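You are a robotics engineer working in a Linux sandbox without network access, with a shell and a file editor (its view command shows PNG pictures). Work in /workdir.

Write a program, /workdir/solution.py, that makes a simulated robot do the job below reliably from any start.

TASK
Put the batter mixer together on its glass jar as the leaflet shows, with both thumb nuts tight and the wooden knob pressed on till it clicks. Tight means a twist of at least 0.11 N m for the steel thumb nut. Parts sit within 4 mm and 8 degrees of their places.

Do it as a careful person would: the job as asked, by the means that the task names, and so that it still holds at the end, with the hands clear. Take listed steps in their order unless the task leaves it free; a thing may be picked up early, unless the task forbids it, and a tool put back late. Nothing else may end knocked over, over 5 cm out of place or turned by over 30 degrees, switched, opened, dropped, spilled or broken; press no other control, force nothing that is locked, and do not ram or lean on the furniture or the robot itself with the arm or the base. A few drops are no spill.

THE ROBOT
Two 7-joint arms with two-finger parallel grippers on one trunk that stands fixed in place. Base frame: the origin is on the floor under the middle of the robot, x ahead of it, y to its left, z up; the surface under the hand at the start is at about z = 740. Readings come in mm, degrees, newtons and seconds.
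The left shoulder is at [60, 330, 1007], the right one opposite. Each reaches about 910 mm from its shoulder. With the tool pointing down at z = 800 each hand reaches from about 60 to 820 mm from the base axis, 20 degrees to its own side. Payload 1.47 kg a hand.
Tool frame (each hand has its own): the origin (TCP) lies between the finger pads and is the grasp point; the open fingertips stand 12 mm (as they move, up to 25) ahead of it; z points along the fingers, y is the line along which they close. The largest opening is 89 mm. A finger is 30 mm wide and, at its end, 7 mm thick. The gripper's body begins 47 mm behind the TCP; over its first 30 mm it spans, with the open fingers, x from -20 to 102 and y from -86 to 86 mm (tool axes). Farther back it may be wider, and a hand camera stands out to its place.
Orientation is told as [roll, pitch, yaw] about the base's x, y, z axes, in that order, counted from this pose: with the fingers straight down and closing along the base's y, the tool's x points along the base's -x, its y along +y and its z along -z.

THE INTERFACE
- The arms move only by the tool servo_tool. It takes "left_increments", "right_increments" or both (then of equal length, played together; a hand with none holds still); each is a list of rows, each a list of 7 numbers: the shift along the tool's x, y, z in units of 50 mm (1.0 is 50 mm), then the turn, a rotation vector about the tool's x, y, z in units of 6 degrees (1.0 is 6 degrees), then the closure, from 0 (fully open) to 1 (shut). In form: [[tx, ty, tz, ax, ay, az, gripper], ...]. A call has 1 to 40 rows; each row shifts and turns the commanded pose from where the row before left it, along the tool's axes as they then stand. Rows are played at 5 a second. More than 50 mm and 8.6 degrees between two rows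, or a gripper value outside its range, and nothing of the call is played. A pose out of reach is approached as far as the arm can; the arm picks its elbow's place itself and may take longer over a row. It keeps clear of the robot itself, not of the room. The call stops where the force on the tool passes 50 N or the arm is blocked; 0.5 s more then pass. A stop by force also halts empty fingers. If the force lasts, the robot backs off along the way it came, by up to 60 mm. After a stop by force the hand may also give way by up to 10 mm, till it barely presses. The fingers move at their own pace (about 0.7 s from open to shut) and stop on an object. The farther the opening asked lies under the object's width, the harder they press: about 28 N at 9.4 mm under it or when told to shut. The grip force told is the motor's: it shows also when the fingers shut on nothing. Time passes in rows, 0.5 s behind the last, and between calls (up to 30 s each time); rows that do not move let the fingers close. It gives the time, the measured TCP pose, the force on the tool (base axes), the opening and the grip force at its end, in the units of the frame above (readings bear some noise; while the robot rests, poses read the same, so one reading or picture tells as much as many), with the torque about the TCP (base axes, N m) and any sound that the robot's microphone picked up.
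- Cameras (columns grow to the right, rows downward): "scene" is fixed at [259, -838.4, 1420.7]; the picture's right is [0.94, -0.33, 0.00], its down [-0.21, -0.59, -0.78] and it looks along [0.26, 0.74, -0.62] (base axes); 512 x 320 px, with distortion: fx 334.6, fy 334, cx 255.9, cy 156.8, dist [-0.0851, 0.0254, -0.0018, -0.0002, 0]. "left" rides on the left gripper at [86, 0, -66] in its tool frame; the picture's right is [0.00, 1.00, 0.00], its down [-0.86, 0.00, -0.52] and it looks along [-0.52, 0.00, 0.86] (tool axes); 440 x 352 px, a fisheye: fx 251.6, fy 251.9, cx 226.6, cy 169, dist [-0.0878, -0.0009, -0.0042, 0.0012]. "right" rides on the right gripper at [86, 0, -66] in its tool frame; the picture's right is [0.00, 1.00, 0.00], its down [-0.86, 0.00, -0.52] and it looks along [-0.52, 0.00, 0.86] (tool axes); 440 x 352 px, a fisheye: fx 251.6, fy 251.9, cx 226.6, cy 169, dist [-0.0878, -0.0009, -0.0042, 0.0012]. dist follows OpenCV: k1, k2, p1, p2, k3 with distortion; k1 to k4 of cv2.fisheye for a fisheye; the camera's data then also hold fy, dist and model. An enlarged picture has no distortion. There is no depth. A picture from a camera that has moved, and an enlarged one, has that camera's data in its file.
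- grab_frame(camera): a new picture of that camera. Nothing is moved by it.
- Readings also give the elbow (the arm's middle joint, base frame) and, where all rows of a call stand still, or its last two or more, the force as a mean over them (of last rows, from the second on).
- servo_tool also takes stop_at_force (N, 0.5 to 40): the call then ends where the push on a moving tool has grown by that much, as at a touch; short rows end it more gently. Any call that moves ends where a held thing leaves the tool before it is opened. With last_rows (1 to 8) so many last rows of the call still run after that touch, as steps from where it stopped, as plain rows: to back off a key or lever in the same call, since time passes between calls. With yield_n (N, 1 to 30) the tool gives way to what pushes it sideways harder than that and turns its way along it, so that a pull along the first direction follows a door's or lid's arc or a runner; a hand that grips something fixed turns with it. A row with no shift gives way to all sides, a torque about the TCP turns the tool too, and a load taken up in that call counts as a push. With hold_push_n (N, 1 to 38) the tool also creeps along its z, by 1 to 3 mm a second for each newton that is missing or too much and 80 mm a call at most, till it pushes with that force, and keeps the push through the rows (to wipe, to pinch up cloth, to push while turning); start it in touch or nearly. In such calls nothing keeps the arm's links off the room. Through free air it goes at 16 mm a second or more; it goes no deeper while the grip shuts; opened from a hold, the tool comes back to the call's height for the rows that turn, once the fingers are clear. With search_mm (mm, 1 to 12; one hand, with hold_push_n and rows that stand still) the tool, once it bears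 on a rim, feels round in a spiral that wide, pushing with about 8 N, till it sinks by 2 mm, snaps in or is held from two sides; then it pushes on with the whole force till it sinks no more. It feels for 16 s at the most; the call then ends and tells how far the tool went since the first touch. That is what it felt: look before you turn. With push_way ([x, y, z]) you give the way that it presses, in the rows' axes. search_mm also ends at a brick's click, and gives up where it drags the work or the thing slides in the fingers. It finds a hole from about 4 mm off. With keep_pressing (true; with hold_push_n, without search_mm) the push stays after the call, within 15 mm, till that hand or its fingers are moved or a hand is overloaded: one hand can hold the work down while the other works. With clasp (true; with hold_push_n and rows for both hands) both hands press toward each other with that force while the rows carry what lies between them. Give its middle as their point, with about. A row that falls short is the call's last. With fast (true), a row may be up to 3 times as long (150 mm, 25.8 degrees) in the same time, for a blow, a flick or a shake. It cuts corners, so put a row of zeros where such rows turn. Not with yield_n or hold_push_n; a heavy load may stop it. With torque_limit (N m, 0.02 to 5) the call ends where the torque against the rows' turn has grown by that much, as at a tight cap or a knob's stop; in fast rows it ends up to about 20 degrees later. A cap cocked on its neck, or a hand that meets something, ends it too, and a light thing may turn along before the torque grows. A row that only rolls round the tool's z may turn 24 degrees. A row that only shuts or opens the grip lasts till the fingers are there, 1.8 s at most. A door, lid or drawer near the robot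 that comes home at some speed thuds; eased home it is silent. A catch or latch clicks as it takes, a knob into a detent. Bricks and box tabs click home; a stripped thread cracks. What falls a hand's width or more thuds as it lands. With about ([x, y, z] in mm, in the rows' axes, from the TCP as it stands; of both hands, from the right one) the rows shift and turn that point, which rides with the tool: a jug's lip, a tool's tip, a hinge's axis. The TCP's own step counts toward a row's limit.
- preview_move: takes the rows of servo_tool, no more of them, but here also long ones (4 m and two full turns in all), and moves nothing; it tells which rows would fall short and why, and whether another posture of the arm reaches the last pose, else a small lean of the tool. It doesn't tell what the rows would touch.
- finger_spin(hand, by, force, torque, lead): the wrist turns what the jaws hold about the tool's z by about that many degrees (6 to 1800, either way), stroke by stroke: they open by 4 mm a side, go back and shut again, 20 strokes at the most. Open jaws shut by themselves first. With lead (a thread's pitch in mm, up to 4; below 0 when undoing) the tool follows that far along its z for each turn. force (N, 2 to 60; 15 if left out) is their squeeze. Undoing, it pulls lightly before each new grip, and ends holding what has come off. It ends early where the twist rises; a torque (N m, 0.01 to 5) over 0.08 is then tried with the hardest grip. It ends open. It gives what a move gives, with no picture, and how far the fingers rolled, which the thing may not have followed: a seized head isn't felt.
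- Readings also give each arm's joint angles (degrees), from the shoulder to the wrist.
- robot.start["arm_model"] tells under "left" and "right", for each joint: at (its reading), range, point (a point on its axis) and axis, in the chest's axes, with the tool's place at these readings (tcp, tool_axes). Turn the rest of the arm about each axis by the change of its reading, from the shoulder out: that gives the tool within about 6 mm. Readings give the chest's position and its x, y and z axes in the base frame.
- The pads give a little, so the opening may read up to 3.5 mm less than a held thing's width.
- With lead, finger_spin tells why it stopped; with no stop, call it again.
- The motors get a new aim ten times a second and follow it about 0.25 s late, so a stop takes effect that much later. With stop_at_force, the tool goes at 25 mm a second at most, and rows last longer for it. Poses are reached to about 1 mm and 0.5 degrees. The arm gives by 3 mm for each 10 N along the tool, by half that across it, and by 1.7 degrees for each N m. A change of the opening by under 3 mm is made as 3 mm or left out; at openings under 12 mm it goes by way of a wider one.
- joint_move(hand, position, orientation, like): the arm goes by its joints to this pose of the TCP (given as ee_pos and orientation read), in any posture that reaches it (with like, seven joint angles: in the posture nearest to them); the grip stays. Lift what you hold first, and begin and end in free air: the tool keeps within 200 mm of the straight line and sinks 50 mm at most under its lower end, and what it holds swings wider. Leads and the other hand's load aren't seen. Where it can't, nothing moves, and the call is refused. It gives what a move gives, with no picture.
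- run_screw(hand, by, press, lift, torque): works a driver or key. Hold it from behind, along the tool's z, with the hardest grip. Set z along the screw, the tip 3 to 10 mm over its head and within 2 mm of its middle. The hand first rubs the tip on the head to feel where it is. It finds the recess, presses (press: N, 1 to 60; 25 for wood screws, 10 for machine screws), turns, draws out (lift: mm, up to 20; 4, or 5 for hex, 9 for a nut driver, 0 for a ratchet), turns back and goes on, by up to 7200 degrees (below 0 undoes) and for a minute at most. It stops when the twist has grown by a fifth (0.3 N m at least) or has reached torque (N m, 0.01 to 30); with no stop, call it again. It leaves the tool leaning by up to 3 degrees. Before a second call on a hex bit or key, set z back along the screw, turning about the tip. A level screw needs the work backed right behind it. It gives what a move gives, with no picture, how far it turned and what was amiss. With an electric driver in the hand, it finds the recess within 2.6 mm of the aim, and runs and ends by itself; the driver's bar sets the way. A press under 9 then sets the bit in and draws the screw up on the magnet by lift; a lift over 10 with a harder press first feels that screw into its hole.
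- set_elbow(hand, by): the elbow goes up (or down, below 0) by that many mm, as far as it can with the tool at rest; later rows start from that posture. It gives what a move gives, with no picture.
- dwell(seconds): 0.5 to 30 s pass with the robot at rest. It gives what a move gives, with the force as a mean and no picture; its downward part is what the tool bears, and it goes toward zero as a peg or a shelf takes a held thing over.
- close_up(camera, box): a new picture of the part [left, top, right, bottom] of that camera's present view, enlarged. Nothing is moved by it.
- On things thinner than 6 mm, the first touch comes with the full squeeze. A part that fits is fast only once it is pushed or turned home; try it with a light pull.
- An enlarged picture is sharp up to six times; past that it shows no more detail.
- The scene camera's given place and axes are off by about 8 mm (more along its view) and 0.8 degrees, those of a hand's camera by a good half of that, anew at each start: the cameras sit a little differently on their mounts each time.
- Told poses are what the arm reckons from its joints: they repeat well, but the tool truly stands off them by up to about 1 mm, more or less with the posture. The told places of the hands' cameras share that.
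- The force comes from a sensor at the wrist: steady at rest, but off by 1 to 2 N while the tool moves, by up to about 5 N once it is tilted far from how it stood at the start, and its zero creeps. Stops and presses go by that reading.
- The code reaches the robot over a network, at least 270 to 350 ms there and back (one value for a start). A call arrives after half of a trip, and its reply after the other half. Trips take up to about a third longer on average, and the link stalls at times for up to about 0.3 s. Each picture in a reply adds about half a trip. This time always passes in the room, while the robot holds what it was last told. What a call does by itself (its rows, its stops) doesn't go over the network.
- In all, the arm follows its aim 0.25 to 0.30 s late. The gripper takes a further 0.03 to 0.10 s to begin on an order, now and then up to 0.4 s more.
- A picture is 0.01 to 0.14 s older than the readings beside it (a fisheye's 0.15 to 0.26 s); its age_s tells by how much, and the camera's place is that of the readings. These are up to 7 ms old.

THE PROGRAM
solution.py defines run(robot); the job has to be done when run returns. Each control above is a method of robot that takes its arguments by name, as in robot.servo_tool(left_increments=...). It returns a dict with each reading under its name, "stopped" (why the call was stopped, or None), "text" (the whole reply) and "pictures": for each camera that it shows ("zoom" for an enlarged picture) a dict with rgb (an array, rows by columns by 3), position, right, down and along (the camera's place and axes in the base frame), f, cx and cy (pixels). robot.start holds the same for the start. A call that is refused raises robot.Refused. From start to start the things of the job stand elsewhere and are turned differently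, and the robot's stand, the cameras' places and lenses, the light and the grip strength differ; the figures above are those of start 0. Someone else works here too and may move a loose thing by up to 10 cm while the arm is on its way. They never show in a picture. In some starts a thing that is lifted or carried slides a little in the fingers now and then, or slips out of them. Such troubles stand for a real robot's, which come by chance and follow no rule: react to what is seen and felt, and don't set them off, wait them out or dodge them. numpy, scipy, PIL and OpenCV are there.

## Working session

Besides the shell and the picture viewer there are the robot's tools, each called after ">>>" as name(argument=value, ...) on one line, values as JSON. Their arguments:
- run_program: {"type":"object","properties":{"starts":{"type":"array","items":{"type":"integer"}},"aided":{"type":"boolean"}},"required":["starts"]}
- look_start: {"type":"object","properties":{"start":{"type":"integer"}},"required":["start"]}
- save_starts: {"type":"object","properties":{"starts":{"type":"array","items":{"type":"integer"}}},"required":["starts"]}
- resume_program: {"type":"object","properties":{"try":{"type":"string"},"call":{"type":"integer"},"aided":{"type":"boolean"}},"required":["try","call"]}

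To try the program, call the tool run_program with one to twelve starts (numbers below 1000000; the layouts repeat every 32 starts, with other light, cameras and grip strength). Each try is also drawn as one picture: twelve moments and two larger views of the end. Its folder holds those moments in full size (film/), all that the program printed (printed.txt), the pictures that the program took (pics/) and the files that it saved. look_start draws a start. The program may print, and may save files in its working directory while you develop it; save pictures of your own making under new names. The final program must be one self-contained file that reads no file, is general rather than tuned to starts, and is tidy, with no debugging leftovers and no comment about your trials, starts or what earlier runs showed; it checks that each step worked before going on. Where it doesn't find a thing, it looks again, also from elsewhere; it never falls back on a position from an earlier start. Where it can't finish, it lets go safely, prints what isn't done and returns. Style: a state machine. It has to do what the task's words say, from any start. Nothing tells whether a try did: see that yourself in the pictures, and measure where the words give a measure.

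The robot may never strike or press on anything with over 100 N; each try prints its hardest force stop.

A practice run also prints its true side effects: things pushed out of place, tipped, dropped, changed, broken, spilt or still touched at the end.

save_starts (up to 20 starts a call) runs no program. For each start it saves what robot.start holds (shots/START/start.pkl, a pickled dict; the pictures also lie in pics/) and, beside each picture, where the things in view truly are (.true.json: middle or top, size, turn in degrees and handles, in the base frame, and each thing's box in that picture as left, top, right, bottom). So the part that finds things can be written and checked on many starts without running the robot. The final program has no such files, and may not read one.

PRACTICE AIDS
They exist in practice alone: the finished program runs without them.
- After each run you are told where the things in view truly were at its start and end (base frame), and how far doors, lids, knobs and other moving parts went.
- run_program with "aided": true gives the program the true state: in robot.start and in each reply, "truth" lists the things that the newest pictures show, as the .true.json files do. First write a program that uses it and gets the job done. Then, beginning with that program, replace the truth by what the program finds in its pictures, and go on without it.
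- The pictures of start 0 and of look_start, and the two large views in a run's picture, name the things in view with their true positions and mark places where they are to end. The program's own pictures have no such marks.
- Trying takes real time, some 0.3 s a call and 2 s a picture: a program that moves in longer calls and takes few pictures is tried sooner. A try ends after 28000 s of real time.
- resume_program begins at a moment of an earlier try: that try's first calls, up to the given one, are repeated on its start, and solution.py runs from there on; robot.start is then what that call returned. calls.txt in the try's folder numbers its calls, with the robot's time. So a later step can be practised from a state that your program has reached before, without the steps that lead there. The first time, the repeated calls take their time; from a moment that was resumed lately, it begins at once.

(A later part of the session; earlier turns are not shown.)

```bash
cd /workdir && cat src/40_kin.py src/42_hand.py src/43_world.py src/45_arm.py
```

```text
# ---------------------------------------------------------------- kinematics

class Chain:
    """Forward and inverse kinematics of one arm, from the robot's own description."""

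    def __init__(self, model, chest):
        self.at = np.array(model["at"])
        self.low, self.high = np.array(model["range"]).T
        self.points = apply(chest, model["point"])
        self.axes = unit(np.array(model["axis"]) @ chest[:3, :3].T)
        self.tool = chest @ pose(model["tcp"], frame(model["tool_axes"][2], model["tool_axes"][0]))
        self.shoulder = self.points[1]
        self.span = norm(self.points[3] - self.shoulder) + norm(self.points[4] - self.points[3])
        self.wrist = apply(inv(self.tool), self.points[5])

    def forward(self, q):
        """Tool pose, and the joints' points and axes."""
        R, p = np.eye(3), np.zeros(3)
        points, axes = np.empty((7, 3)), np.empty((7, 3))
        for i, change in enumerate(np.radians(q - self.at)):
            points[i], axes[i] = R @ self.points[i] + p, R @ self.axes[i]
            R = R @ cv2.Rodrigues(self.axes[i] * change)[0]
            p = points[i] - R @ self.points[i]
        return pose(p, R) @ self.tool, points, axes

    def strain(self, q):
        """How awkward a posture is, and the slope of that."""
        easy = np.array([20, 10, 0, 95, 0, 75, 0])
        weight = np.array([0.3, 0.3, 0.8, 0.3, 0.3, 0.3, 0.1]) / 90 ** 2
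        over = np.maximum(q - self.high + 35, 0) - np.maximum(self.low + 35 - q, 0)
        cost = weight @ (q - easy) ** 2 + over @ over / 25 ** 2
        return cost, 2 * weight * (q - easy) + 2 * over / 25 ** 2

    def slack(self, T):
        """How much farther the arm could stretch at a pose of the tool."""
        x, y, z = apply(inv(T), self.shoulder)
        return self.span - np.hypot(np.hypot(x, y) - norm(self.wrist[:2]), z - self.wrist[2])

    def descend(self, T, q, relax=True):
        """Posture for T found from q, or None. With relax the elbow is eased on the way."""
        q = np.array(q, float)
        for step in range(60):
            now, points, axes = self.forward(q)
            error = np.r_[(T[:3, 3] - now[:3, 3]) / 300,
                          cv2.Rodrigues(T[:3, :3] @ now[:3, :3].T)[0].ravel()]
            J = np.vstack([np.cross(axes, now[:3, 3] - points).T / 300, axes.T])
            back = J.T @ np.linalg.inv(J @ J.T + (1e-4 + 0.02 * min(error @ error, 1)) * np.eye(6))
            dq = np.degrees(back @ error)
            if relax and step < 40:
                dq -= np.clip((np.eye(7) - back @ J) @ self.strain(q)[1] * 1500, -6, 6)
            if norm(error) < 1e-3 and np.abs(dq).max() < 0.3:
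                return q
            q = np.clip(q + dq * min(1, 25 / np.abs(dq).max()), self.low + 4, self.high - 4)
        return None

    def postures(self, T):
        """Postures that reach T with the elbow up."""
        wrist = T[:3, 3] - 200 * T[:3, 2] - self.shoulder
        swing = bearing(wrist) * self.axes[0, 2]
        found = []
        for roll, bend in ((0, 75), (70, 75), (-70, 75), (0, -40)):
            q = np.array([swing, 15, 0, 95, roll, bend, 0], float)
            now = self.forward(q)
            spin = bearing(now[0][:3, :3].T @ T[:3, 0]) * np.sign(now[2][6] @ now[0][:3, 2])
            for q[6] in {np.clip(spin, -160, 160), np.clip(spin - 360 * np.sign(spin), -160, 160)}:
                if abs(wrap(q[6] - spin)) < 60:
                    end = self.descend(T, q)
                    if end is not None and all(np.abs(end - f).max() > 15 for f in found):
                        found.append(end)
        return [q for q in found if self.forward(q)[1][3, 2] > self.shoulder[2] + 20]


# ---------------------------------------------------------------- the hand's own shape

FULL_GAP, PAD_HALF = 88.8, 15


def tip_length(gap):
    """How far the fingertips stand ahead of the TCP."""
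    return float(np.interp(gap, [0, 8, 22, 36, 53, 71, 89], [24.2, 25, 25, 24.4, 22.4, 18.3, 12.3]))


class Hand:
    """One half of the hand as boxes in the tool frame, with the jaws at some gap."""

    def __init__(self, gap):
        h, t = gap / 2, tip_length(gap - 12)
        boxes = np.array([
            (-15, 15, h, h + 7, t - 7, t), (-15, 15, h, h + 14, t - 40, t - 7), (-15, 15, h, h + 22, t - 55, t - 38),
            (-16, 16, -1, min(h + 52, 88), -80, t - 52), (-24, 24, -1, 55, -77, -45), (-41, 41, -1, 55, -160, -74),
            (-59, -28, -1, 21, -120, -64), (66, 116, -1, 21, -104, -51), (30, 85, -1, 15, -125, -76),
            (-50, 50, -1, 50, -270, -160)], float)
        self.low, self.high = boxes[:, ::2], boxes[:, 1::2]
        grid = np.array(list(itertools.product(np.linspace(0, 1, 5), (0, 1), (0, 0.5, 1))))
        half = (self.low[:, None] + grid * (self.high - self.low)[:, None]).reshape(-1, 3)
        self.points = np.vstack([half, half * [1, -1, 1]])

    def distance(self, points):
        """Distance from the hand of each of some points in the tool frame."""
        folded = np.column_stack([points[:, 0], np.abs(points[:, 1]), points[:, 2]])[:, None]
        outside = np.maximum(np.maximum(self.low - folded, folded - self.high), 0)
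        return np.sqrt((outside ** 2).sum(2).min(1))


@functools.cache
def whole_hand(gap):
    return Hand(gap)


def hand(gap):
    return whole_hand(round(gap))


@functools.cache
def finger_shape():
    return Shape(50).solid([square(1, z) * [2 * PAD_HALF + 2, 18, 1] + [0, 9, 0] for z in (-70, 0.7)])


def finger_screens(tool, gap):
    return [(finger_shape(), tool @ pose(R=turn(Z, side)) @ pose([0, gap / 2 + 0.6, tip_length(gap)]))
            for side in (0, 180)]


# ---------------------------------------------------------------- what stands where

TABLE_HEIGHT, SURVEY_DOUBT = 740.0, 6.0


class Trouble(Exception):
    """A step did not work out as planned."""


class Thing:
    """A part at a pose, which may be off by `doubt` mm."""

    def __init__(self, kind, T, doubt=0.0):
        self.kind, self.T, self.doubt = kind, T, doubt

    @property
    def core(self):
        return apply(self.T, self.kind.core)

    @property
    def cloud(self):
        return apply(self.T, self.kind.cloud)


class World:
    def __init__(self):
        self.table, self.board, self.sheet = TABLE_HEIGHT, None, np.zeros((0, 3))
        self.loose, self.built, self.arms = [], {}, []

    def inside_board(self, points):
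        """How far inside the board's outline some points lie."""
        local = (points[..., :2] - self.board[:2, 3]) @ self.board[:2, :2]
        return (BOARD_HALF - np.abs(local)).min(-1)

    def support(self, points, margin=0.0):
        """Height of the board or the table under some points."""
        if self.board is None:
            return self.table + BOARD_THICK
        return self.table + BOARD_THICK * (self.inside_board(points) > -margin)

    def headroom(self, points):
        """Height of some points over the board or the table."""
        return points[..., 2] - self.support(points, 3.0)

    def resting(self, kind, xy, R):
        """Pose of a part that rests with its core over xy."""
        T = pose([*xy, 0] - R @ kind.core, R)
        return shifted(T, Z * (self.support(np.array(xy)) - apply(T, kind.cloud)[:, 2].min()))

    def set_leaflet(self, T):
        if T is not None:
            ups, alongs = np.linspace(0, LEAFLET_HEIGHT, 34), np.linspace(-0.5, 0.5, 48) * LEAFLET_WIDTH
            self.sheet = apply(T, [[up, along, 0] for up in ups for along in alongs])

    def things(self):
        return self.loose + list(self.built.values())

    def top(self):
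        """Height of the tallest thing, the leaflet aside."""
        return max([thing.cloud[:, 2].max() for thing in self.things()], default=self.table + 200)

    def free_spots(self, radius, count):
        """Places on the board with room for a part, well within reach of both arms."""
        grid = np.array(list(itertools.product(*[np.arange(-half, half, 10.0) for half in BOARD_HALF], [0])))
        spots = apply(self.board, grid)[:, :2]
        taken = np.vstack([self.sheet] + [thing.cloud for thing in self.things()])
        room = np.minimum(cKDTree(taken[:, :2]).query(spots)[0], self.inside_board(spots) + 20) - radius
        reach = np.array([np.linalg.norm(spots - arm.chain.shoulder[:2], axis=1) for arm in self.arms])
        cost = np.maximum(65 - room, 0) / 10 + np.maximum(reach.max(0) - 560, 0) / 25 + 99 * (room < 18)
        found = []
        for _ in range(count):
            found.append((cost.min(), spots[cost.argmin()]))
            cost[np.linalg.norm(spots - found[-1][1], axis=1) < 70] = 999
        return found


class Obstacles:
    """What one arm has to keep clear of just now."""

    def __init__(self, world, arm, without=None):
        self.world = world
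        groups = [(world.sheet, 8.0)] + [(thing.cloud, thing.doubt) for thing in world.things() if thing is not without]
        for other in world.arms:
            if arm is not None and other is not arm:
                groups.append((apply(other.tool, hand(other.gap).points), 5.0))
                groups.append((other.load(other.tool), 1.0))
        self.points = np.vstack([points for points, _ in groups])
        self.doubt = np.concatenate([np.full(len(points), doubt) for points, doubt in groups])
        self.tree = cKDTree(self.points)

    def from_hand(self, T, gap):
        """Least distance between the hand and the things; up to 30 mm."""
        local = apply(inv(T), self.points)
        near = (np.abs(local - [29, 0, -122]) < [120, 120, 180]).all(1)
        return float((hand(gap).distance(local[near]) - self.doubt[near]).min(initial=30))

    def under_hand(self, T, gap):
        return float(self.world.headroom(apply(T, hand(gap).points)).min())

    def from_points(self, points):
        """Least distance between some points and the things; up to 100 mm."""
        distance, index = self.tree.query(points, distance_upper_bound=100)
        near = np.isfinite(distance)
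        return float((distance[near] - self.doubt[index[near]]).min(initial=100))


# ---------------------------------------------------------------- one arm

TOOL_AT_REST = np.diag([-1.0, 1.0, -1.0])
JOINT_MARGIN, LEAST_SLACK, TOUCH = 8, 8, 5


class Link:
    """The robot and its latest readings."""

    def __init__(self, robot):
        self.robot, self.reply, self.picture = robot, dict(robot.start), None

    def call(self, control, **arguments):
        try:
            reply = getattr(self.robot, control)(**arguments)
        except self.robot.Refused as refusal:
            raise Trouble(f"{control} was refused: {refusal}") from refusal
        self.reply.update(reply)
        self.picture = reply["pictures"].get("zoom")
        return reply["stopped"]


class Arm:
    """Moves one hand clear of the things in the world, and looks with its camera."""

    def __init__(self, link, name, world, dice):
        start = link.reply
        self.link, self.name, self.world, self.dice = link, name, world, dice
        self.chain = Chain(start["arm_model"][name], pose(start["chest position"], np.array(start["chest axes"]).T))
        self.lens, self.correction = start["pictures"][name], np.eye(4)
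        self.mount = inv(self.tool) @ camera_pose(self.lens)
        self.home = pose([330, 1.45 * self.chain.shoulder[1], 1100], downward(0))
        self.aim, self.closure = self.tool, 0.0
        self.held, self.grip, self.width = None, None, 0.0
        self.postures = {}

    def read(self, key):
        return np.array(self.link.reply[f"{self.name}_{key}"], float)

    @property
    def tool(self):
        R = Rotation.from_euler("xyz", self.read("orientation"), degrees=True).as_matrix()
        return pose(self.read("ee_pos"), R @ TOOL_AT_REST)

    @property
    def gap(self):
        return float(self.read("finger_gap"))

    def load(self, T):
        """Points of the held part, with the tool at T."""
        return np.zeros((0, 3)) if self.held is None else apply(T @ self.grip, self.held.kind.cloud[::3])

    # -- what can be reached

    def posture(self, T):
        """The easiest posture that reaches T, or None."""
        if self.chain.slack(T) < LEAST_SLACK:
            return None
        key = (*np.round(T[:3, 3] / 8), *np.round(T[:3, :3].ravel() * 12))
        if key not in self.postures:
            found = [q for q in self.chain.postures(T) if self.within_limits(q, JOINT_MARGIN + 6)]
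            self.postures[key] = min(found, key=lambda q: self.chain.strain(q)[0], default=None)
        return self.postures[key]

    def within_limits(self, q, margin):
        return (q > self.chain.low + margin).all() and (q < self.chain.high - margin).all()

    def forearm_room(self, obstacles, q):
        elbow, wrist, _, flange = self.chain.forward(q)[1][3:]
        points = np.vstack([np.linspace(elbow, wrist, 8), np.linspace(wrist, flange, 3)])
        return min(obstacles.from_points(points), self.world.headroom(points).min()) - 60

    def effort(self, obstacles, T):
        """How hard T is for the arm; infinite if it is out of reach."""
        q = self.posture(T)
        if q is None or self.forearm_room(obstacles, q) < 10:
            return np.inf
        return self.chain.strain(q)[0] + max(0, 45 - self.chain.slack(T)) / 15

    def room(self, obstacles, T):
        """Least distance of the hand at T, and of what it holds, from anything."""
        load = self.load(T)
        return min(obstacles.from_hand(T, self.gap), obstacles.under_hand(T, self.gap),
                   obstacles.from_points(load), self.world.headroom(load).min(initial=30))

    def follow(self, obstacles, A, q, B):
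        """Posture in which the straight way from A to B ends, or None if it is not free."""
        need = min(12, self.room(obstacles, A), self.room(obstacles, B)) - 1
        for T in between(A, B, int(max(norm(B[:3, 3] - A[:3, 3]) / 15, turn_between(A, B) / 6)) + 1):
            q = self.chain.descend(T, q, relax=False)
            if q is None or not self.within_limits(q, JOINT_MARGIN):
                return None
            if self.room(obstacles, T) < need or self.forearm_room(obstacles, q) < 5:
                return None
        return q

    def raised(self, T, extra):
        """T, lifted till the hand and its load are well over everything that stands on the table."""
        lowest = np.vstack([apply(T, hand(self.gap).points), self.load(T)])[:, 2].min()
        T = shifted(T, Z * max(0, self.world.top() + 55 + extra - lowest))
        for _ in range(6):
            if self.chain.slack(T) < 3 * LEAST_SLACK:
                T = shifted(T, 15 * unit((self.chain.shoulder - T[:3, 3]) * [1, 1, 0]))
        return T

    def route(self, T):
        """The legs of a free way to T, each a pose and, if it is gone by the joints, a posture."""
        obstacles, here, q = Obstacles(self.world, self), self.tool, self.read("joint angles")
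        best = self.posture(T)
        if best is None:
            raise Trouble(f"the {self.name} arm does not reach there")

        def easy(end):
            return end is not None and self.chain.strain(end)[0] < self.chain.strain(best)[0] + 0.5

        if easy(self.follow(obstacles, here, q, T)):
            return [(T, None)]
        for extra in (0, 60, 120):
            up, over = self.raised(here, extra), self.raised(T, extra)
            q_up = q if norm(up - here) < 3 else self.follow(obstacles, here, q, up)
            q_over = self.chain.descend(over, best)
            if q_up is None:
                up, q_up = here, q
            if q_over is None or self.follow(obstacles, over, q_over, T) is None:
                continue
            across = self.follow(obstacles, up, q_up, over)
            if across is not None and easy(self.follow(obstacles, over, across, T)):
                return [(up, None), (over, None), (T, None)]
            need = min(20, self.room(obstacles, up), self.room(obstacles, over)) - 1
            if all(self.room(obstacles, self.chain.forward(step)[0]) >= need for step in np.linspace(q_up, q_over, 30)):
                return [(up, None), (over, q_over), (T, None)]
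        raise Trouble(f"no free way for the {self.name} arm")

    # -- moves

    def go(self, T, gap=None):
        """Take the hand to T through free air; empty jaws are first set to a gap."""
        if self.held is None and gap is not None and abs(self.gap - gap) > 3:
            self.jaws(gap)
        for leg, q in self.route(T):
            if q is not None:
                self.swing(leg, q)
            elif norm(leg[:3, 3] - self.aim[:3, 3]) > 1 or turn_between(leg, self.aim) > 0.4:
                self.line(leg)
            self.aim = self.tool
            if norm(self.aim[:3, 3] - leg[:3, 3]) > 10 or turn_between(self.aim, leg) > 4:
                raise Trouble(f"the {self.name} hand did not get where it was sent")

    def swing(self, T, q):
        """Go to T by the joints. If the robot will not, lead the tool along the same way."""
        angles = Rotation.from_matrix(T[:3, :3] @ TOOL_AT_REST).as_euler("xyz", degrees=True)
        try:
            self.link.call("joint_move", hand=self.name, position=T[:3, 3].tolist(), orientation=angles.tolist(),
                           like=q.tolist())
        except Trouble:
            way = [self.chain.forward(step)[0] for step in np.linspace(self.read("joint angles"), q, 7)[1:-1]]
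            any(self.line(S) for S in (*way, T))

    def line(self, *targets, step=25.0, rest=1, **options):
        """Move the commanded pose straight to each target in turn. Gives the reason if the move was stopped."""
        poses = [self.aim]
        for T in targets:
            count = max(norm(T[:3, 3] - poses[-1][:3, 3]) / step, turn_between(poses[-1], T) / min(7, 1 + step / 2))
            poses += between(poses[-1], T, min(int(count) + 1, 41 - rest - len(poses)))
        moves = [inv(A) @ B for A, B in zip(poses, poses[1:])] + [np.eye(4)] * rest
        rows = [[*(move[:3, 3] / 50), *(rotvec(move[:3, :3]) / 6), self.closure] for move in moves]
        stopped = self.link.call("servo_tool", **{f"{self.name}_increments": np.round(rows, 7).tolist()}, **options)
        self.aim = self.tool if stopped else poses[-1]
        return stopped

    def settle(self, T):
        """Bring the hand, which is near T, right onto it. Gives the offset of the commanded pose."""
        for _ in range(3):
            if norm(T[:3, 3] - self.tool[:3, 3]) > 0.25 or turn_between(T, self.tool) > 0.15:
                self.line(T @ inv(self.tool) @ self.aim, step=4, rest=2)
        return self.aim @ inv(self.tool)

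    def lower(self, T):
        """Lower the hand gently to T, or till it touches something. Gives how far over T it is then."""
        if self.aim[2, 3] - T[2, 3] < 50 or not self.line(shifted(T, 25 * Z), step=4, rest=0, stop_at_force=TOUCH):
            self.line(T, step=1.5, stop_at_force=TOUCH)
        return self.tool[2, 3] - T[2, 3]

    def sink(self, T, near):
        """Lower the hand to within `near` of T; wherever it lands on a rim, try again close by."""
        if self.lower(T) < near:
            return True
        for shift in np.vstack([ring(0.8, 0, n=6), ring(1.6, 0, n=8, phase=20)]):
            lift = self.tool[2, 3] - T[2, 3] + 2.5
            self.line(shifted(self.aim, 2.5 * Z), shifted(T, shift + lift * Z), step=1.5)
            if self.lower(shifted(T, shift)) < near:
                return True
        return False

    def jaws(self, gap):
        self.closure = float(np.clip(1 - gap / FULL_GAP, 0, 1))
        self.link.call("servo_tool", **{f"{self.name}_increments": [[0.0] * 6 + [self.closure]]})

    # -- looking

    def look(self, point, radius):
        """Enlarged picture of the ball round a point."""
        local = apply(inv(self.tool @ self.mount @ self.correction), point)
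        flat = local[:2] / local[2]
        half = radius / local[2] * np.sqrt(1 + flat ** 2)
        rim = lens_project(self.lens, np.array([[*(flat + half * s), 1] for s in ((-1, 0), (0, -1), (1, 0), (0, 1))]))
        size = np.array(self.lens["rgb"].shape[1::-1])
        low, high = np.clip(rim.min(0), 0, size - 20), np.clip(rim.max(0), 20, size)
        self.link.call("close_up", camera=self.name, box=[*low.tolist(), *high.tolist()])
        screens = [(thing.kind.shape, thing.T) for thing in self.world.built.values()]
        for arm in self.world.arms:
            screens += finger_screens(arm.tool, arm.gap)
            if arm.held is not None:
                screens.append((arm.held.kind.shape, arm.tool @ arm.grip))
        return View(self.link.picture, self.name, self.tool @ self.mount, self.correction, screens)

    def tour(self, point, radius, count, variety=0.0):
        """Go to so many places from which a thing shows from different sides, and yield at each."""
        if self.held is None and self.gap < FULL_GAP - 3:
            self.jaws(FULL_GAP)
        obstacles, earlier = Obstacles(self.world, self), []
        sight = turn(Y, 0 if self.held is None else 22) @ self.mount[:3, 2]
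        for i in range(count):
            distance = 150 + 1.3 * radius + 90 * variety * (i % 2)
            options = []
            for side, tilt in itertools.product(range(0, 360, 30), (-32, -20, 0, 20, 32)):
                R = downward(side, angle(sight, Z) + tilt)
                way, T = R @ sight, pose(point - R @ (distance * sight + self.mount[:3, 3]), R)
                back = next((d for d in range(0, 161, 20) if self.room(obstacles, shifted(T, -d * way)) > 20), None)
                if back is None:
                    continue
                T = shifted(T, -back * way)
                clear = obstacles.from_points(point - np.outer(np.arange(radius + 30, distance, 10), way))
                cost = back / 50 + max(0, 25 - clear) / 6 + turn_between(self.tool, T) / 90 + abs(abs(tilt) - 20) / 40
                cost += max(0, 45 - min([angle(way, w) for w, _ in earlier], default=45)) / 6
                cost += variety * max(0, 70 - min([turn_between(T, S) for _, S in earlier], default=70)) / 10
                options.append((cost + 0.6 * self.dice.random(), way, T))
            options.sort(key=lambda option: option[0])
            reachable = ((cost + self.effort(obstacles, T), way, T) for cost, way, T in options)
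            best = list(itertools.islice((option for option in reachable if option[0] < np.inf), 5))
            if not best:
                raise Trouble(f"the {self.name} camera gets no view")
            _, way, T = min(best, key=lambda option: option[0])
            self.go(T)
            earlier.append((way, T))
            yield
```

```bash
cd /workdir && cat src/60_grasp.py; cat build.sh dev/l.sh dev/ed.py; ls dev runs
```

```text
# ---------------------------------------------------------------- grasps

SPARE, TIGHT_SPARE, RELEASE_SPARE, APPROACH = 5.5, 2.5, 3.5, 45


class Grasp:
    """The tool's pose T on a part that is `width` wide there. With `fits` the fingers end over its seat."""

    def __init__(self, T, width, cost, fits):
        self.T, self.width, self.cost, self.fits = T, width, cost, fits


class Hold:
    """A place where the jaws can take a part across its axis, between two heights.

    widths: the part's width for each bearing of the tool. floor: how low the fingers may reach.
    """

    def __init__(self, widths, low, high, floor, pitches, at=(0, 0), offsets=(-12, -6, 0, 6, 12)):
        middle, line = np.array([*at, (low + high) / 2]), np.linspace(-0.5, 0.5, 21) * (high - low)
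        self.grasps, groups = [], []
        for group, (pitch, offset, side) in enumerate(itertools.product(pitches, offsets, widths)):
            R = downward(side, pitch)
            for bite in np.arange(-3, 19, 1.0):
                covered = (np.abs(line * R[2, 0] - offset) < PAD_HALF - 2) & (bite - line * R[2, 2] > 0.7)
                overlap = covered.mean() * (high - low)
                if overlap > 4:
                    tip = middle + R @ [offset, 0, bite]
                    cost = 5 * max(0, 1 - overlap / min(high - low, 16)) + 0.12 * (18 - bite) + 0.06 * abs(offset)
                    self.grasps.append(Grasp(pose(tip - R[:, 2] * tip_length(widths[side]), R), widths[side], cost,
                                             tip[2] - PAD_HALF * abs(R[2, 0]) >= floor))
                    groups.append(group)
        self.groups = np.array(groups)
        self.costs = np.array([grasp.cost for grasp in self.grasps])
        self.fits = np.array([grasp.fits for grasp in self.grasps])
        self.poses = np.array([grasp.T for grasp in self.grasps])
        self.corners = np.array([apply(grasp.T, [[x, y * (grasp.width / 2 + out), tip_length(grasp.width)]
                                                 for x in (-PAD_HALF, PAD_HALF) for y in (-1, 1) for out in (0, SPARE + 7)])
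                                 for grasp in self.grasps])

    def usable(self, T, world, fitting):
        """The deepest grasp of each group that comes from above and keeps the fingertips off the table."""
        up = T[2, :3] @ self.poses[:, :3, :3]
        good = (up[:, 2] < -0.52) & (np.abs(up[:, 1]) < 0.42) & (self.fits | (not fitting))
        good &= world.headroom(apply(T, self.corners)).min(1) > 1.6
        order = np.flatnonzero(good)[np.argsort(self.costs[good])]
        return [self.grasps[i] for i in order[np.unique(self.groups[order], return_index=True)[1]]]


@functools.cache
def holds(name):
    """The holds of a kind of part; it is fitted by the first and picked up by the last."""
    def around(width, count, phase=0.0):
        return {phase + 360 * i / count: width for i in range(count)}

    steep, any_way = range(-30, 31, 15), range(-135, 136, 15)
    if name == "beater":
        cage = {side: 31.3 if side % 90 else 43.2 for side in range(0, 360, 45)}
        return [Hold(around(6, 4), 108, 122, 106.5, steep, offsets=(-6, 0, 6)),
                Hold(cage, 32, 58, 0, [*range(-120, -59, 15), *range(60, 121, 15)])]
    return [Hold(*{
        "plate": (around(10, 24), 8, 26, 8, steep, AXLE),
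        "brass gear": (around(24.8, BRASS_TEETH, BRASS_PHASE + 90 + 180 / BRASS_TEETH), 0, GEAR_THICK, 1.8, any_way),
        "red gear": (around(18, 24), 14, 36, 18, range(-90, 91, 15)),
        "bridge": (around(28, 2), 0, BRIDGE_THICK, 1.5, steep),
        "thumb nut": (around(26.1, 12, 15), 4, NUT_THICK, 2, any_way),
        "crank": (around(22, 2), 0, CRANK_THICK, 1.8, range(-45, 46, 15), (-8, 0)),
        "knob": (around(25, 24), 21, 31, 4, any_way),
    }[name])]


def tilt_cost(T):
    return (angle(T[:3, 2], -Z) / 28) ** 2


def cramp_cost(room):
    return 0.5 * max(0, 7 - room) + 2 * max(0, 2 - room)


def plan_pick(world, arms, thing, hold, onward, fitting):
    """The best (cost, arm, grasp, gap) for picking a part up, or None. onward(arm, grasp) is the cost of what follows."""
    obstacles, options, found = Obstacles(world, None, thing), [], []
    for grasp in hold.usable(thing.T, world, fitting):
        T = thing.T @ grasp.T
        if max(arm.chain.slack(T) for arm in arms) < LEAST_SLACK:
            continue
        for spare, cost in ((SPARE, 0), (TIGHT_SPARE, 2)):
            gap = grasp.width + 2 * spare
            room = min(obstacles.from_hand(T @ pose([0, 0, -back]), gap) for back in (0, APPROACH / 2, APPROACH))
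            free = obstacles.under_hand(T, gap) > 1.2 and hand(gap).distance(apply(inv(grasp.T), thing.kind.cloud)).min() > 1.5
            if room > 0.3 and free:
                options.append((cost + grasp.cost + tilt_cost(T) + 8 * T[2, 1] ** 2 + cramp_cost(room), grasp, gap))
            if room > 3:
                break
    for cost, grasp, gap in sorted(options, key=lambda option: option[0]):
        if len(found) >= 16 or found and cost > min(plan[0] for plan in found):
            break
        T = thing.T @ grasp.T
        for arm in arms:
            if arm.chain.slack(T) >= LEAST_SLACK:
                total = cost + onward(arm, grasp) + 0.5 * arm.dice.random()
                total += arm.effort(obstacles, T) if total < np.inf else 0
                if total < np.inf and arm.posture(T @ pose([0, 0, -APPROACH])) is not None:
                    found.append((total, arm, grasp, gap))
    return min(found, key=lambda plan: plan[0], default=None)


def best_landing(arm, obstacles, options, width, rise):
    """The best (cost, pose) among some for the tool to set a part down at; (inf, None) if none will do."""
    gap, best, tried = max(width + 2 * RELEASE_SPARE, 15), (np.inf, None), 0
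    options = [(cost + tilt_cost(T), T) for cost, T in options if T[2, 2] < -0.52 and arm.chain.slack(T) >= LEAST_SLACK]
    for cost, T in sorted(options, key=lambda option: option[0]):
        if cost > best[0] or tried >= 12:
            break
        room = min(obstacles.from_hand(S, gap) for S in (T, shifted(T, Z * rise / 2), T @ pose([0, 0, -20])))
        if room > 0.7 and arm.posture(shifted(T, Z * rise)) is not None:
            tried += 1
            best = min(best, (cost + cramp_cost(room) + arm.effort(obstacles, T), T), key=lambda landing: landing[0])
    return best


def rest_options(world, spots, kind, grip, width):
    """(cost, pose) of the tool for laying a part down so that it is easier to take again."""
    upright = 180 - np.degrees(np.arctan2(grip[0, 2], grip[2, 2]))
    tilts = {"beater": {98: 0, 70: 6, 50: 12}, "knob": {0: 0, 80: 3}}.get(kind.name, {0: 0, 30: 3, 90: 12})
    options = []
    for (cost, spot), side, tilt, sign in itertools.product(spots, range(0, 360, 30), tilts, (-1, 1)):
        lean = wrap(upright + sign * tilt)
        if abs(lean) < 58 and (tilt or sign > 0):
            rest = world.resting(kind, spot, downward(side, lean) @ grip[:3, :3])
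            T = rest @ inv(grip)
            drop = max(0, 1.5 - world.headroom(apply(T, hand(width + 2 * RELEASE_SPARE).points)).min())
            facing = angle(rest[:3, 2] * [1, 1, 0], -X) / 30 * (tilt >= 80 and kind.name != "beater")
            if drop < 10:
                options.append((cost + tilts[tilt] + 0.5 * drop + facing, shifted(T, Z * drop)))
    return options


#!/bin/bash
# ./build.sh '{"stop":"plate"}'  -> dev build;  ./build.sh final -> clean build
cd /workdir
if [ "$1" = final ]; then cat src/*.py > solution.py; else echo "${1:-{\}}" > dev/cfg.json; cat src/*.py dev/debug.py > solution.py; fi
python3 -m py_compile solution.py && rm -rf __pycache__ && wc -l solution.py
#!/bin/bash
# dev/l.sh RUN [tail lines]
d=$(ls -d /workdir/runs/$1* | tail -1)
grep -v -E "joint_move.*stop=None|calibrate [lr]|stop_at_force.*stop=None" $d/log.txt | sed -E "s/stopped in row ([0-9]+) \((left|right) hand\): the force on the tool changed by as much as was asked.*/touch row \1/; s/servo_tool //; s/'stop_at_force'/saf/; s/ +/ /g; s/\[ /[/g" | cut -c1-${3:-210} | tail -${2:-60}
def sub(f,a,b,n=1):
    f=F(f);s=open(f).read(); assert a in s,(f,a); open(f,'w').write(s.replace(a,b,n))
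def cut(f,a,b,new=''):
    f=F(f);s=open(f).read(); i=s.index(a); j=s.index(b,i) if b else len(s); open(f,'w').write(s[:i]+new+s[j:])
def F(f):
    import glob
    return f if '/' in f else glob.glob(f'/workdir/src/*{f}.py')[0]
dev:
194_choose.pkl
210_fit.pkl
D0.pkl
base.py
cad.py
cfg.json
debug.py
ed.py
fits.py
h1.py
l.sh
load.py
m.png
t1.py
t_beater.py
t_cad.py
t_cad2.py
t_det.py
t_det2.py
t_kin.py
t_leaf.py
t_mos.py
t_odd.py
t_pad.py
t_pad2.py
t_rec.py
t_rect.py
t_teeth.py
x_cal.py
x_survey.py

runs:
003_start0
004_start0
005_start0
006_start0
007_start0
008_start45
008_start46
008_start47
008_start48
008_start52
008_start55
009_start0
010_start0
011_start0
012_start0
013_start0
014_start0
015_start0
016_start0
017_start0
018_start0
019_start0
020_start0
021_start0
022_start0
023_start0
```

```bash
cd /workdir && cat src/70_job.py
```

```text
# ---------------------------------------------------------------- the job

class Step:
    """One step of the leaflet: a part goes on the point `at` of the part named `on`.

    height: where it ends over the jar's foot. rise: from how far above that it is lowered.
    spins: the turns at which it fits. over: other parts that it passes over. socket: its point that goes on.
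    """

    def __init__(self, label, kind, on, at, height, rise, spins, over=(), socket=(0, 0)):
        self.label, self.kind, self.on, self.at = label, kind, on, at
        self.height, self.rise, self.spins, self.over, self.socket = height, rise, spins, over, socket


DECK = JAR_HEIGHT + PLATE_TOP
QUARTERS = (0, 90, 180, 270)
STEPS = [
    *[Step(f"beater {i + 1}", "beater", "jar", (*at, SOCKET_TOP), SOCKET_FLOOR, 114, QUARTERS)
      for i, at in enumerate(SHAFTS)],
    Step("plate", "plate", "jar", (0, 0, JAR_HEIGHT), JAR_HEIGHT, 40, (0,), ("beater 1", "beater 2")),
    *[Step(f"brass gear {i + 1}", "brass gear", f"beater {i + 1}", (0, 0, BEATER_LENGTH - 6), DECK, 28, QUARTERS)
      for i in range(2)],
    Step("red gear", "red gear", "plate", (*AXLE, AXLE_TOP), DECK, 32, QUARTERS),
    Step("bridge", "bridge", "plate", (*AXLE, STUD_TOP), JAR_HEIGHT + SPACER_TOP, 51, (0, 180)),
    *[Step(f"thumb nut {i + 1}", "thumb nut", "plate", (*at, STUD_TOP), JAR_HEIGHT + SPACER_TOP + BRIDGE_THICK, 24,
           range(0, 360, 30)) for i, at in enumerate(POSTS)],
    Step("crank", "crank", "red gear", (0, 0, RED_TOP - 3), DECK + HUB_TOP, 26, (-90,), socket=(-CRANK_ARM, 0)),
    Step("knob", "knob", "crank", (CRANK_ARM, 0, CRANK_PIN_TOP), DECK + HUB_TOP + CRANK_THICK, 26, range(0, 360, 15)),
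]
TILES = {"left": (500, 250, 0), "right": (-500, -250)}
SURVEY_SHIFTS = ((0, 0), (-70, 90), (20, -90))
GOOD_FIT, MOST_TROUBLES = 0.42, 10


class Lost(Trouble):
    """Something is not where it was thought to be."""


class Job:
    """The state machine. Each state is a method that returns the next one."""

    def __init__(self, robot):
        self.link, self.world, dice = Link(robot), World(), np.random.default_rng(0)
        self.arms = self.world.arms = [Arm(self.link, name, self.world, dice) for name in ("left", "right")]
        self.todo, self.troubles = list(STEPS), 0
        self.surveys, self.calibrated, self.refuted = 0, set(), []
        self.part = self.arm = self.grasp = self.opening = self.onward = None

    def run(self):
        state = self.survey
        while state is not None:
            state = self.advance(state)

    def advance(self, state):
        try:
            return state()
        except Trouble as trouble:
            return self.recover(trouble)

    @property
    def step(self):
        return self.todo[0]

    def use(self, arm):
        """Get the other arm out of the way."""
        for other in self.arms:
            if other is not arm and norm(other.tool[:3, 3] - other.home[:3, 3]) > 10:
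                other.go(other.home)
        return arm

    def nearest_arm(self, thing):
        return min(self.arms, key=lambda arm: norm((thing.core - arm.chain.shoulder)[:2]))

    # -- finding things

    def survey(self):
        """Photograph the whole table and take stock of what lies on it."""
        shift, views = SURVEY_SHIFTS[self.surveys % len(SURVEY_SHIFTS)], {}
        self.surveys += 1
        for arm in self.arms:
            self.use(arm)
            for row, y in enumerate(TILES[arm.name]):
                for x in (265, 515, 765)[::1 - 2 * (row % 2)]:
                    eye = np.array([np.clip(x + shift[0], 400, 600), np.clip(y + shift[1], -450, 450), 1160.0])
                    R = downward(0, 16 + np.degrees(np.arctan2(x - eye[0], 400)))
                    arm.go(pose(eye - R @ arm.mount[:3, 3], R), FULL_GAP)
                    views[x, y] = arm.look(np.array([x, y, self.world.table + 20]), 155)
        self.take_stock(Survey(views, self.world.table))
        return self.calibrate

    def likeliest(self, survey, kind, allowed, count):
        spots = [(score * 0.6 ** sum(name == kind.name and norm(xy - at) < 15 for name, at in self.refuted), xy, R)
                 for score, xy, R in itertools.islice(survey.spots(kind, allowed), count + len(self.refuted))]
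        return sorted(spots, key=lambda spot: -spot[0])[:count]

    def take_stock(self, survey):
        world, xy = self.world, map_xy()
        allowed = (np.abs(xy[..., 0] - 520) < 280) & (np.abs(xy[..., 1]) < 450)
        if len(world.built) < 2:
            _, at, R = self.likeliest(survey, kit()["jar"], allowed, 1)[0]
            world.built["jar"] = Thing(kit()["jar"], pose([*at, world.table + BOARD_THICK], R), SURVEY_DOUBT)
        if world.board is None:
            world.board = survey.board(world.built["jar"].core)
            world.set_leaflet(survey.leaflet(world.board))
        allowed = (world.inside_board(xy) > -160) & ((xy - world.board[:2, 3]) @ world.board[:2, 0] > -230)
        if len(world.sheet):
            allowed &= ~footprint(np.vstack([world.sheet, world.sheet + [400, 0, 0]]), 8)
        allowed &= ~footprint(world.built["jar"].cloud, 4)
        wanted = collections.Counter([step.kind for step in self.todo] + ["stand"] * 2)
        wanted.subtract(arm.held.kind.name for arm in self.arms if arm.held is not None)
        world.loose = [thing for thing in world.loose if thing.kind.name == "rails"]
        for name, kind in kit().items():
            for score, at, R in self.likeliest(survey, kind, allowed, wanted[name]) if wanted[name] > 0 else ():
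                if score > (0.66 if name == "stand" else 0.15):
                    world.loose.append(Thing(kind, world.resting(kind, at, R), SURVEY_DOUBT))
                    allowed &= ~footprint(world.loose[-1].cloud, 6)

    def calibrate(self):
        """Find out how each hand's camera sits on its mount, from a flat part seen from all sides."""
        for arm in self.arms:
            if arm.name in self.calibrated:
                continue
            flat = [thing for thing in self.world.loose if thing.kind.name in ("plate", "bridge")]
            if not flat:
                raise Lost("neither the plate nor the bridge was found")
            thing = min(flat, key=lambda thing: norm((thing.core - arm.chain.shoulder)[:2]))
            kind, views, seen = thing.kind, [], []
            for _ in self.use(arm).tour(thing.core, kind.radius, 8, variety=1.0):
                view = arm.look(thing.core, kind.radius + 20)
                score, T = recognise([view], kind, thing.core, (18, 18, 0))
                if score > GOOD_FIT:
                    views.append(view)
                    seen.append(T)
            if len(views) < 5:
                self.refute(thing)
            correction, T, stray = calibrate(views, kind, seen)
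            if stray > 1.2 or agreement(views, kind.shape, T) < GOOD_FIT:
                raise Lost(f"the {arm.name} camera's views of the {kind.name} do not agree")
            arm.correction = correction
            self.calibrated.add(arm.name)
            self.measured(thing, T)
        return self.choose

    def refute(self, thing):
        self.refuted.append((thing.kind.name, thing.core[:2]))
        raise Lost(f"the {thing.kind.name} is not where it seemed to be")

    def measured(self, thing, T):
        """Take note of a loose part's pose from a close look."""
        if thing.kind.name == "knob":
            T = pose(T[:3, 3], frame(T[:3, 2], Z if abs(T[2, 2]) < 0.99 else X))
        thing.T, thing.doubt = T, 0.0
        on_rails = thing.kind.name == "bridge" and T[2, 3] - self.world.support(T[:3, 3]) > 5
        if on_rails and all(other.kind.name != "rails" for other in self.world.loose):
            self.world.loose.append(Thing(kit()["rails"], T))

    def choose(self):
        """Decide what to work on."""
        if not self.todo:
            return self.finish
        for arm in self.arms:
            if arm.held is not None:
                self.arm, self.part = arm, arm.held
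                return self.onward
        parts = [thing for thing in self.world.loose if thing.kind.name == self.step.kind]
        if not parts:
            raise Lost(f"no {self.step.kind} was found")
        self.part = parts[0] if self.part not in parts else self.part
        return self.find

    def find(self):
        """Measure the part, and the things close beside it, from two sides."""
        part, arm = self.part, self.use(self.nearest_arm(self.part))
        tree = cKDTree(part.cloud)
        views = {thing: [] for thing in self.world.loose
                 if thing is part or thing.doubt and tree.query(thing.cloud)[0].min() < 35}
        for _ in arm.tour(part.core, part.kind.radius, 2):
            for thing in views:
                views[thing].append(arm.look(thing.core, thing.kind.radius + 18))
        for thing in views:
            score, T = recognise(views[thing], thing.kind, thing.core)
            if score > GOOD_FIT:
                self.measured(thing, T)
            elif thing is part:
                self.refute(part)
        return self.plan

    def inspect(self, arm, labels):
        """Measure the mixer as far as it is built, and some of its parts closely. Gives how well each of them shows."""
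        built = self.world.built
        base = built.get("plate", built["jar"])
        close, wide = {label: [] for label in labels if built[label] is not base}, []
        for _ in self.use(arm).tour(apply(built["jar"].T, [0, 0, DECK if "plate" in built else 70]), 80, 2):
            wide.append(arm.look(apply(base.T, [0, 0, 10 if "plate" in built else 60]), 88))
            for label in close:
                close[label].append(arm.look(*self.showing(built[label])))
        score, T = track(wide, base.kind, Prior(base.T, (5, 5, 2, 0.5, 0.5, 5)), 3)
        if score < 1.3 * GOOD_FIT or base.doubt:
            score, T = max((score, T), recognise(wide, base.kind, base.core, (14, 14, 3)), key=lambda fit: fit[0])
        if score < GOOD_FIT:
            raise Lost(f"the {base.kind.name} is not where it was")
        move, scores = T @ inv(base.T), dict.fromkeys(labels, score)
        for thing in built.values():
            thing.T, thing.doubt = move @ thing.T, 0.0
        for label, views in close.items():
            scores[label], built[label].T = self.locate(views, label)
        return scores

    def locate(self, views, label):
        """(agreement, pose) of a part of the mixer that is about in its place."""
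        part, step = self.world.built[label], next(step for step in STEPS if step.label == label)
        goal = min(self.goals(step), key=lambda goal: turn_between(goal, part.T))
        T = pose(goal[:3, 3], turn(Z, bearing(part.T[:3, 0])))
        if part.kind.name == "beater" and "plate" not in self.world.built:
            leans = [turn(heading(side), lean) for lean in (1.2, 2.4) for side in range(0, 360, 45)]
            return track(views, part.kind, Prior(T, (0.7, 0.7, 1, 3, 3, 10)), 1.5, leans)
        spread = (0.7, 0.7, 1, 0.3, 0.3, 10) if part.kind.name == "beater" else (1.5, 1.5, 2, 2, 2, 10)
        return track(views, part.kind, Prior(T, spread), 2, [turn(Z, spin) for spin in (0, -8, 8)])

    def showing(self, thing):
        """Middle and radius of what shows of a part of the mixer."""
        if thing.kind.name == "beater" and "plate" in self.world.built:
            return apply(thing.T, [0, 0, BEATER_LENGTH - 8]), 20
        return thing.core, thing.kind.radius + 8

    # -- planning

    def goals(self, step):
        """The poses at which the step's part may end."""
        anchor = self.world.built[step.on].T
        place = [*apply(anchor, step.at)[:2], self.world.built["jar"].T[2, 3] + step.height]
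        return [pose(place, turn(Z, bearing(anchor[:3, 0]) + spin)) @ pose([*-np.array(step.socket), 0])
                for spin in step.spins]

    def fitting(self, arm, obstacles, grip, width):
        """(cost, pose) of the tool for fitting the part with this grip."""
        if self.step.kind == "thumb nut" and (angle(grip[:3, 2], -Z) > 6 or abs(grip[0, 3]) > 4):
            return np.inf, None
        options = [(0, goal @ inv(grip)) for goal in self.goals(self.step)]
        return best_landing(arm, obstacles, options, width, self.step.rise)

    def parking(self, arm, obstacles, spots, grip, width):
        """(cost, pose) of the tool for laying the part down with this grip."""
        return best_landing(arm, obstacles, rest_options(self.world, spots, self.part.kind, grip, width), width, 30)

    def shaft_grasp(self, arm):
        """(cost, grasp) with which an arm can stand a beater in its socket."""
        obstacles, hold = Obstacles(self.world, None, self.part), holds("beater")[0]
        grasps = [grasp for grasp in hold.usable(self.goals(self.step)[0], self.world, True) if grasp.T[1, 1] > 0.9]
        return min(((grasp.cost + self.fitting(arm, obstacles, inv(grasp.T), grasp.width)[0], grasp)
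                    for grasp in grasps), key=lambda option: option[0])

    def other(self, arm):
        return self.arms[1 - self.arms.index(arm)]

    def plan(self):
        """Choose the arm and the grasp. A part that no grasp takes to its place is first laid down elsewhere."""
        part, world = self.part, self.world
        obstacles, hold = Obstacles(world, None, part), holds(part.kind.name)[-1]
        if part.kind.name == "beater":
            costs = {arm: self.shaft_grasp(self.other(arm))[0] for arm in self.arms}
            plan, self.onward = plan_pick(world, self.arms, part, hold, lambda arm, _: costs[arm], False), self.hand_over
        else:
            plan, self.onward = plan_pick(world, self.arms, part, hold, lambda arm, grasp: self.fitting(
                arm, obstacles, inv(grasp.T), grasp.width)[0], True), self.fit
        if plan is None:
            spots = world.free_spots(part.kind.radius, 3)
            plan, self.onward = plan_pick(world, self.arms, part, hold, lambda arm, grasp: self.parking(
                arm, obstacles, spots, inv(grasp.T), grasp.width)[0], False), self.park
        if plan is None:
            self.part = None
            world.loose.append(world.loose.pop(world.loose.index(part)))
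            raise Trouble(f"no grasp reaches the {part.kind.name}")
        _, self.arm, self.grasp, self.opening = plan
        return self.pick

    # -- handling

    def take(self, arm, grasp, prior):
        """From just before the part: look once more, slide the open jaws over it and shut them."""
        part = self.part
        view = arm.look(part.core, part.kind.radius + 10)
        score, T = track([view], part.kind, Prior(part.T, prior, pose(part.core)), 3.0)
        if score < 0.8 * GOOD_FIT:
            raise Lost(f"the {part.kind.name} has been moved")
        part.T = T
        offset = arm.settle(T @ grasp.T @ pose([0, 0, 10 - APPROACH]))
        if arm.line(offset @ T @ grasp.T, step=3, stop_at_force=6) and norm((inv(arm.tool) @ T @ grasp.T)[:3, 3]) > 2:
            arm.line(arm.tool @ pose([0, 0, -APPROACH]), step=10)
            raise Lost(f"the fingers met something beside the {part.kind.name}")
        arm.jaws(0)
        if not -5 < arm.gap - grasp.width < 3:
            arm.jaws(max(grasp.width, arm.gap) + 2 * SPARE)
            arm.line(arm.tool @ pose([0, 0, -APPROACH]), step=10)
            raise Trouble(f"the jaws did not get hold of the {part.kind.name}")
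        slip = (inv(arm.tool) @ T @ grasp.T)[:3, 3] * [1, 0, 1]
        arm.held, arm.grip, arm.width = part, pose(slip) @ inv(grasp.T), grasp.width

    def check_grip(self, arm):
        """Measure how the part sits in the jaws."""
        if arm.gap < arm.width - 5:
            self.lose(arm)
        kind, expected = arm.held.kind, arm.tool @ arm.grip
        pads = arm.tool @ pose([0, 0, tip_length(arm.gap) - 6])
        view = arm.look(apply(expected, kind.core), kind.radius + 10)
        score, T = track([view], kind, Prior(expected, (0.5, 0.15, 0.4, 0.15, 1, 1), pads))
        if score < 0.7 * GOOD_FIT:
            raise Trouble(f"the {kind.name} does not sit in the jaws as it should")
        arm.grip = inv(arm.tool) @ T

    def lose(self, arm):
        name, arm.held = arm.held.kind.name, None
        raise Lost(f"the {name} slipped out of the fingers")

    def pick(self):
        arm, grasp, part = self.use(self.arm), self.grasp, self.part
        arm.go(part.T @ grasp.T @ pose([0, 0, -APPROACH]), self.opening)
        self.take(arm, grasp, (2, 2, 0.5, 1, 1, 2))
        self.world.loose.remove(part)
        arm.line(shifted(arm.aim, 45 * Z), step=8)
        self.check_grip(arm)
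        return self.onward

    def meeting(self, giver, taker, grasp):
        """Pose of the beater, and the taker's grasp on it, at which it can pass from hand to hand."""
        obstacles, options = Obstacles(self.world, None), []
        side = bearing(taker.chain.shoulder - giver.chain.shoulder)
        places = [(cost / 3 + (z - 900) / 60, [*spot, z]) for cost, spot in self.world.free_spots(60, 3)
                  for z in (900, 960, 1040)]
        for (cost, place), swing, tilt, quarter in itertools.product(places, (0, -30, 30), (35, 50), QUARTERS):
            axis = turn(Z, side + swing) @ turn(Y, tilt) @ Z
            R = frame(axis, -Z) @ frame(Z, giver.grip[2, :3]).T
            T, turned = pose(place - R @ [0, 0, 80], R), pose(R=turn(Z, quarter)) @ grasp.T
            apart = hand(giver.gap + 20).distance(apply(giver.grip @ turned, hand(24).points)).min()
            if apart > 12:
                options.append((cost + abs(swing) / 40 + max(0, 30 - apart) / 10, T, turned))
        found = []
        for cost, T, turned in sorted(options, key=lambda option: option[0])[:80]:
            hands = ((giver, T @ inv(giver.grip)), (taker, T @ turned))
            if all(arm.room(obstacles, S) > 25 for arm, S in hands):
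                cost += sum(arm.effort(obstacles, S @ pose([0, 0, -back])) for arm, S in hands for back in (0, 60)) / 2
                found.append((cost + giver.dice.random(), T, Grasp(turned, grasp.width, 0, True)))
        cost, T, grasp = min(found, key=lambda option: option[0], default=(np.inf, None, None))
        if cost == np.inf:
            raise Trouble("the hands find no place to meet")
        return T, grasp

    def hand_over(self):
        """Pass the beater to the other hand, which takes it by the end of its shaft."""
        giver, taker, part = self.arm, self.other(self.arm), self.part
        T, grasp = self.meeting(giver, taker, self.shaft_grasp(taker)[1])
        self.use(giver).go(T @ inv(giver.grip))
        self.check_grip(giver)
        part.T = giver.tool @ giver.grip
        taker.go(part.T @ grasp.T @ pose([0, 0, -APPROACH]), 24)
        self.take(taker, grasp, (1.5, 1.5, 1.5, 1, 1, 1))
        giver.held, self.arm, self.onward = None, taker, self.fit
        giver.jaws(giver.gap + 22)
        giver.line(giver.aim @ pose([0, 0, -70]), step=10)
        self.check_grip(self.use(taker))
        return self.fit

    def release(self, arm):
        part, arm.held = arm.held, None
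        part.T = arm.tool @ arm.grip
        arm.jaws(max(arm.width + 2 * RELEASE_SPARE, 15))
        arm.line(arm.aim @ pose([0, 0, -APPROACH]), step=6)

    def park(self):
        """Lay the part down on the board, where it can be taken again."""
        arm, part = self.use(self.arm), self.part
        spots = self.world.free_spots(part.kind.radius, 3)
        _, T = self.parking(arm, Obstacles(self.world, None), spots, arm.grip, arm.width)
        if T is None:
            raise Trouble(f"there is no room to lay the {part.kind.name} down")
        rest = T @ arm.grip
        arm.go(shifted(T, 30 * Z))
        self.check_grip(arm)
        if arm.lower(rest @ inv(arm.grip)) > 6:
            arm.line(shifted(arm.aim, 30 * Z), step=8)
            raise Lost(f"something is in the way of the {part.kind.name}")
        self.release(arm)
        part.doubt = SURVEY_DOUBT
        self.world.loose.insert(0, part)
        return self.find

    def way_in(self, goal):
        """The poses through which the part is lowered to a goal, from the hover on."""
        step, seat = self.step, shifted(goal, -1.2 * Z)
        if step.kind != "plate":
            return [shifted(goal, step.rise * Z), seat]
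        tips = np.array([apply(self.world.built[label].T, [0, 0, BEATER_LENGTH - 3]) for label in step.over])
        R = turn(Z, bearing(tips[1] - tips[0]))
        threaded = pose([*(tips.mean(0) - R @ [*np.mean(SHAFTS, axis=0), 0])[:2], goal[2, 3]], R)
        return [shifted(threaded, step.rise * Z), shifted(threaded, 17 * Z), shifted(goal, 14 * Z), seat]

    def fit(self):
        """Put the part in its place."""
        arm, step = self.arm, self.step
        self.inspect(arm, (step.on, *step.over))
        _, T = self.fitting(arm, Obstacles(self.world, None), arm.grip, arm.width)
        if T is None:
            self.onward = self.park
            return self.park
        hover, *way = self.way_in(T @ arm.grip)
        arm.go(hover @ inv(arm.grip))
        self.check_grip(arm)
        hover, *way = [T @ inv(arm.grip) for T in (hover, *way)]
        offset = arm.settle(shifted(hover, -4 * Z))
        if not all(arm.sink(offset @ T, 3.5 + {"thumb nut": 9, "knob": 12}.get(step.kind, 0)) for T in way):
            arm.line(shifted(arm.aim, (hover[2, 3] - arm.aim[2, 3]) * Z), step=6)
            raise Trouble(f"the {step.kind} does not go on")
        if step.kind == "thumb nut":
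            return self.tighten
        self.release(arm)
        self.world.built[step.label] = self.part
        return self.press if step.kind == "knob" else self.check

    def tighten(self):
        return None

    def press(self):
        return None

    def check(self):
        """See that the part sits in its place."""
        step, part = self.step, self.part
        score = self.inspect(self.arm, (step.label,))[step.label]
        goal = min(self.goals(step), key=lambda goal: turn_between(goal, part.T))
        off, lean = norm(part.core - apply(goal, part.kind.core)), angle(part.T[:3, 2], Z)
        if score < 0.7 * GOOD_FIT or off > 3.5 or lean > 5:
            raise Trouble(f"the {step.kind} does not sit right")
        print(f"{step.label}: in place")
        self.todo.pop(0)
        self.troubles = 0
        return self.choose

    # -- endings

    def recover(self, trouble):
        print(f"{self.step.label if self.todo else 'end'}: {trouble}")
        self.troubles += 1
        if self.troubles > MOST_TROUBLES:
            return None
        return self.survey if isinstance(trouble, Lost) or len(self.calibrated) < 2 else self.choose

    def finish(self):
        self.use(None)


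def run(robot):
    Job(robot).run()
```

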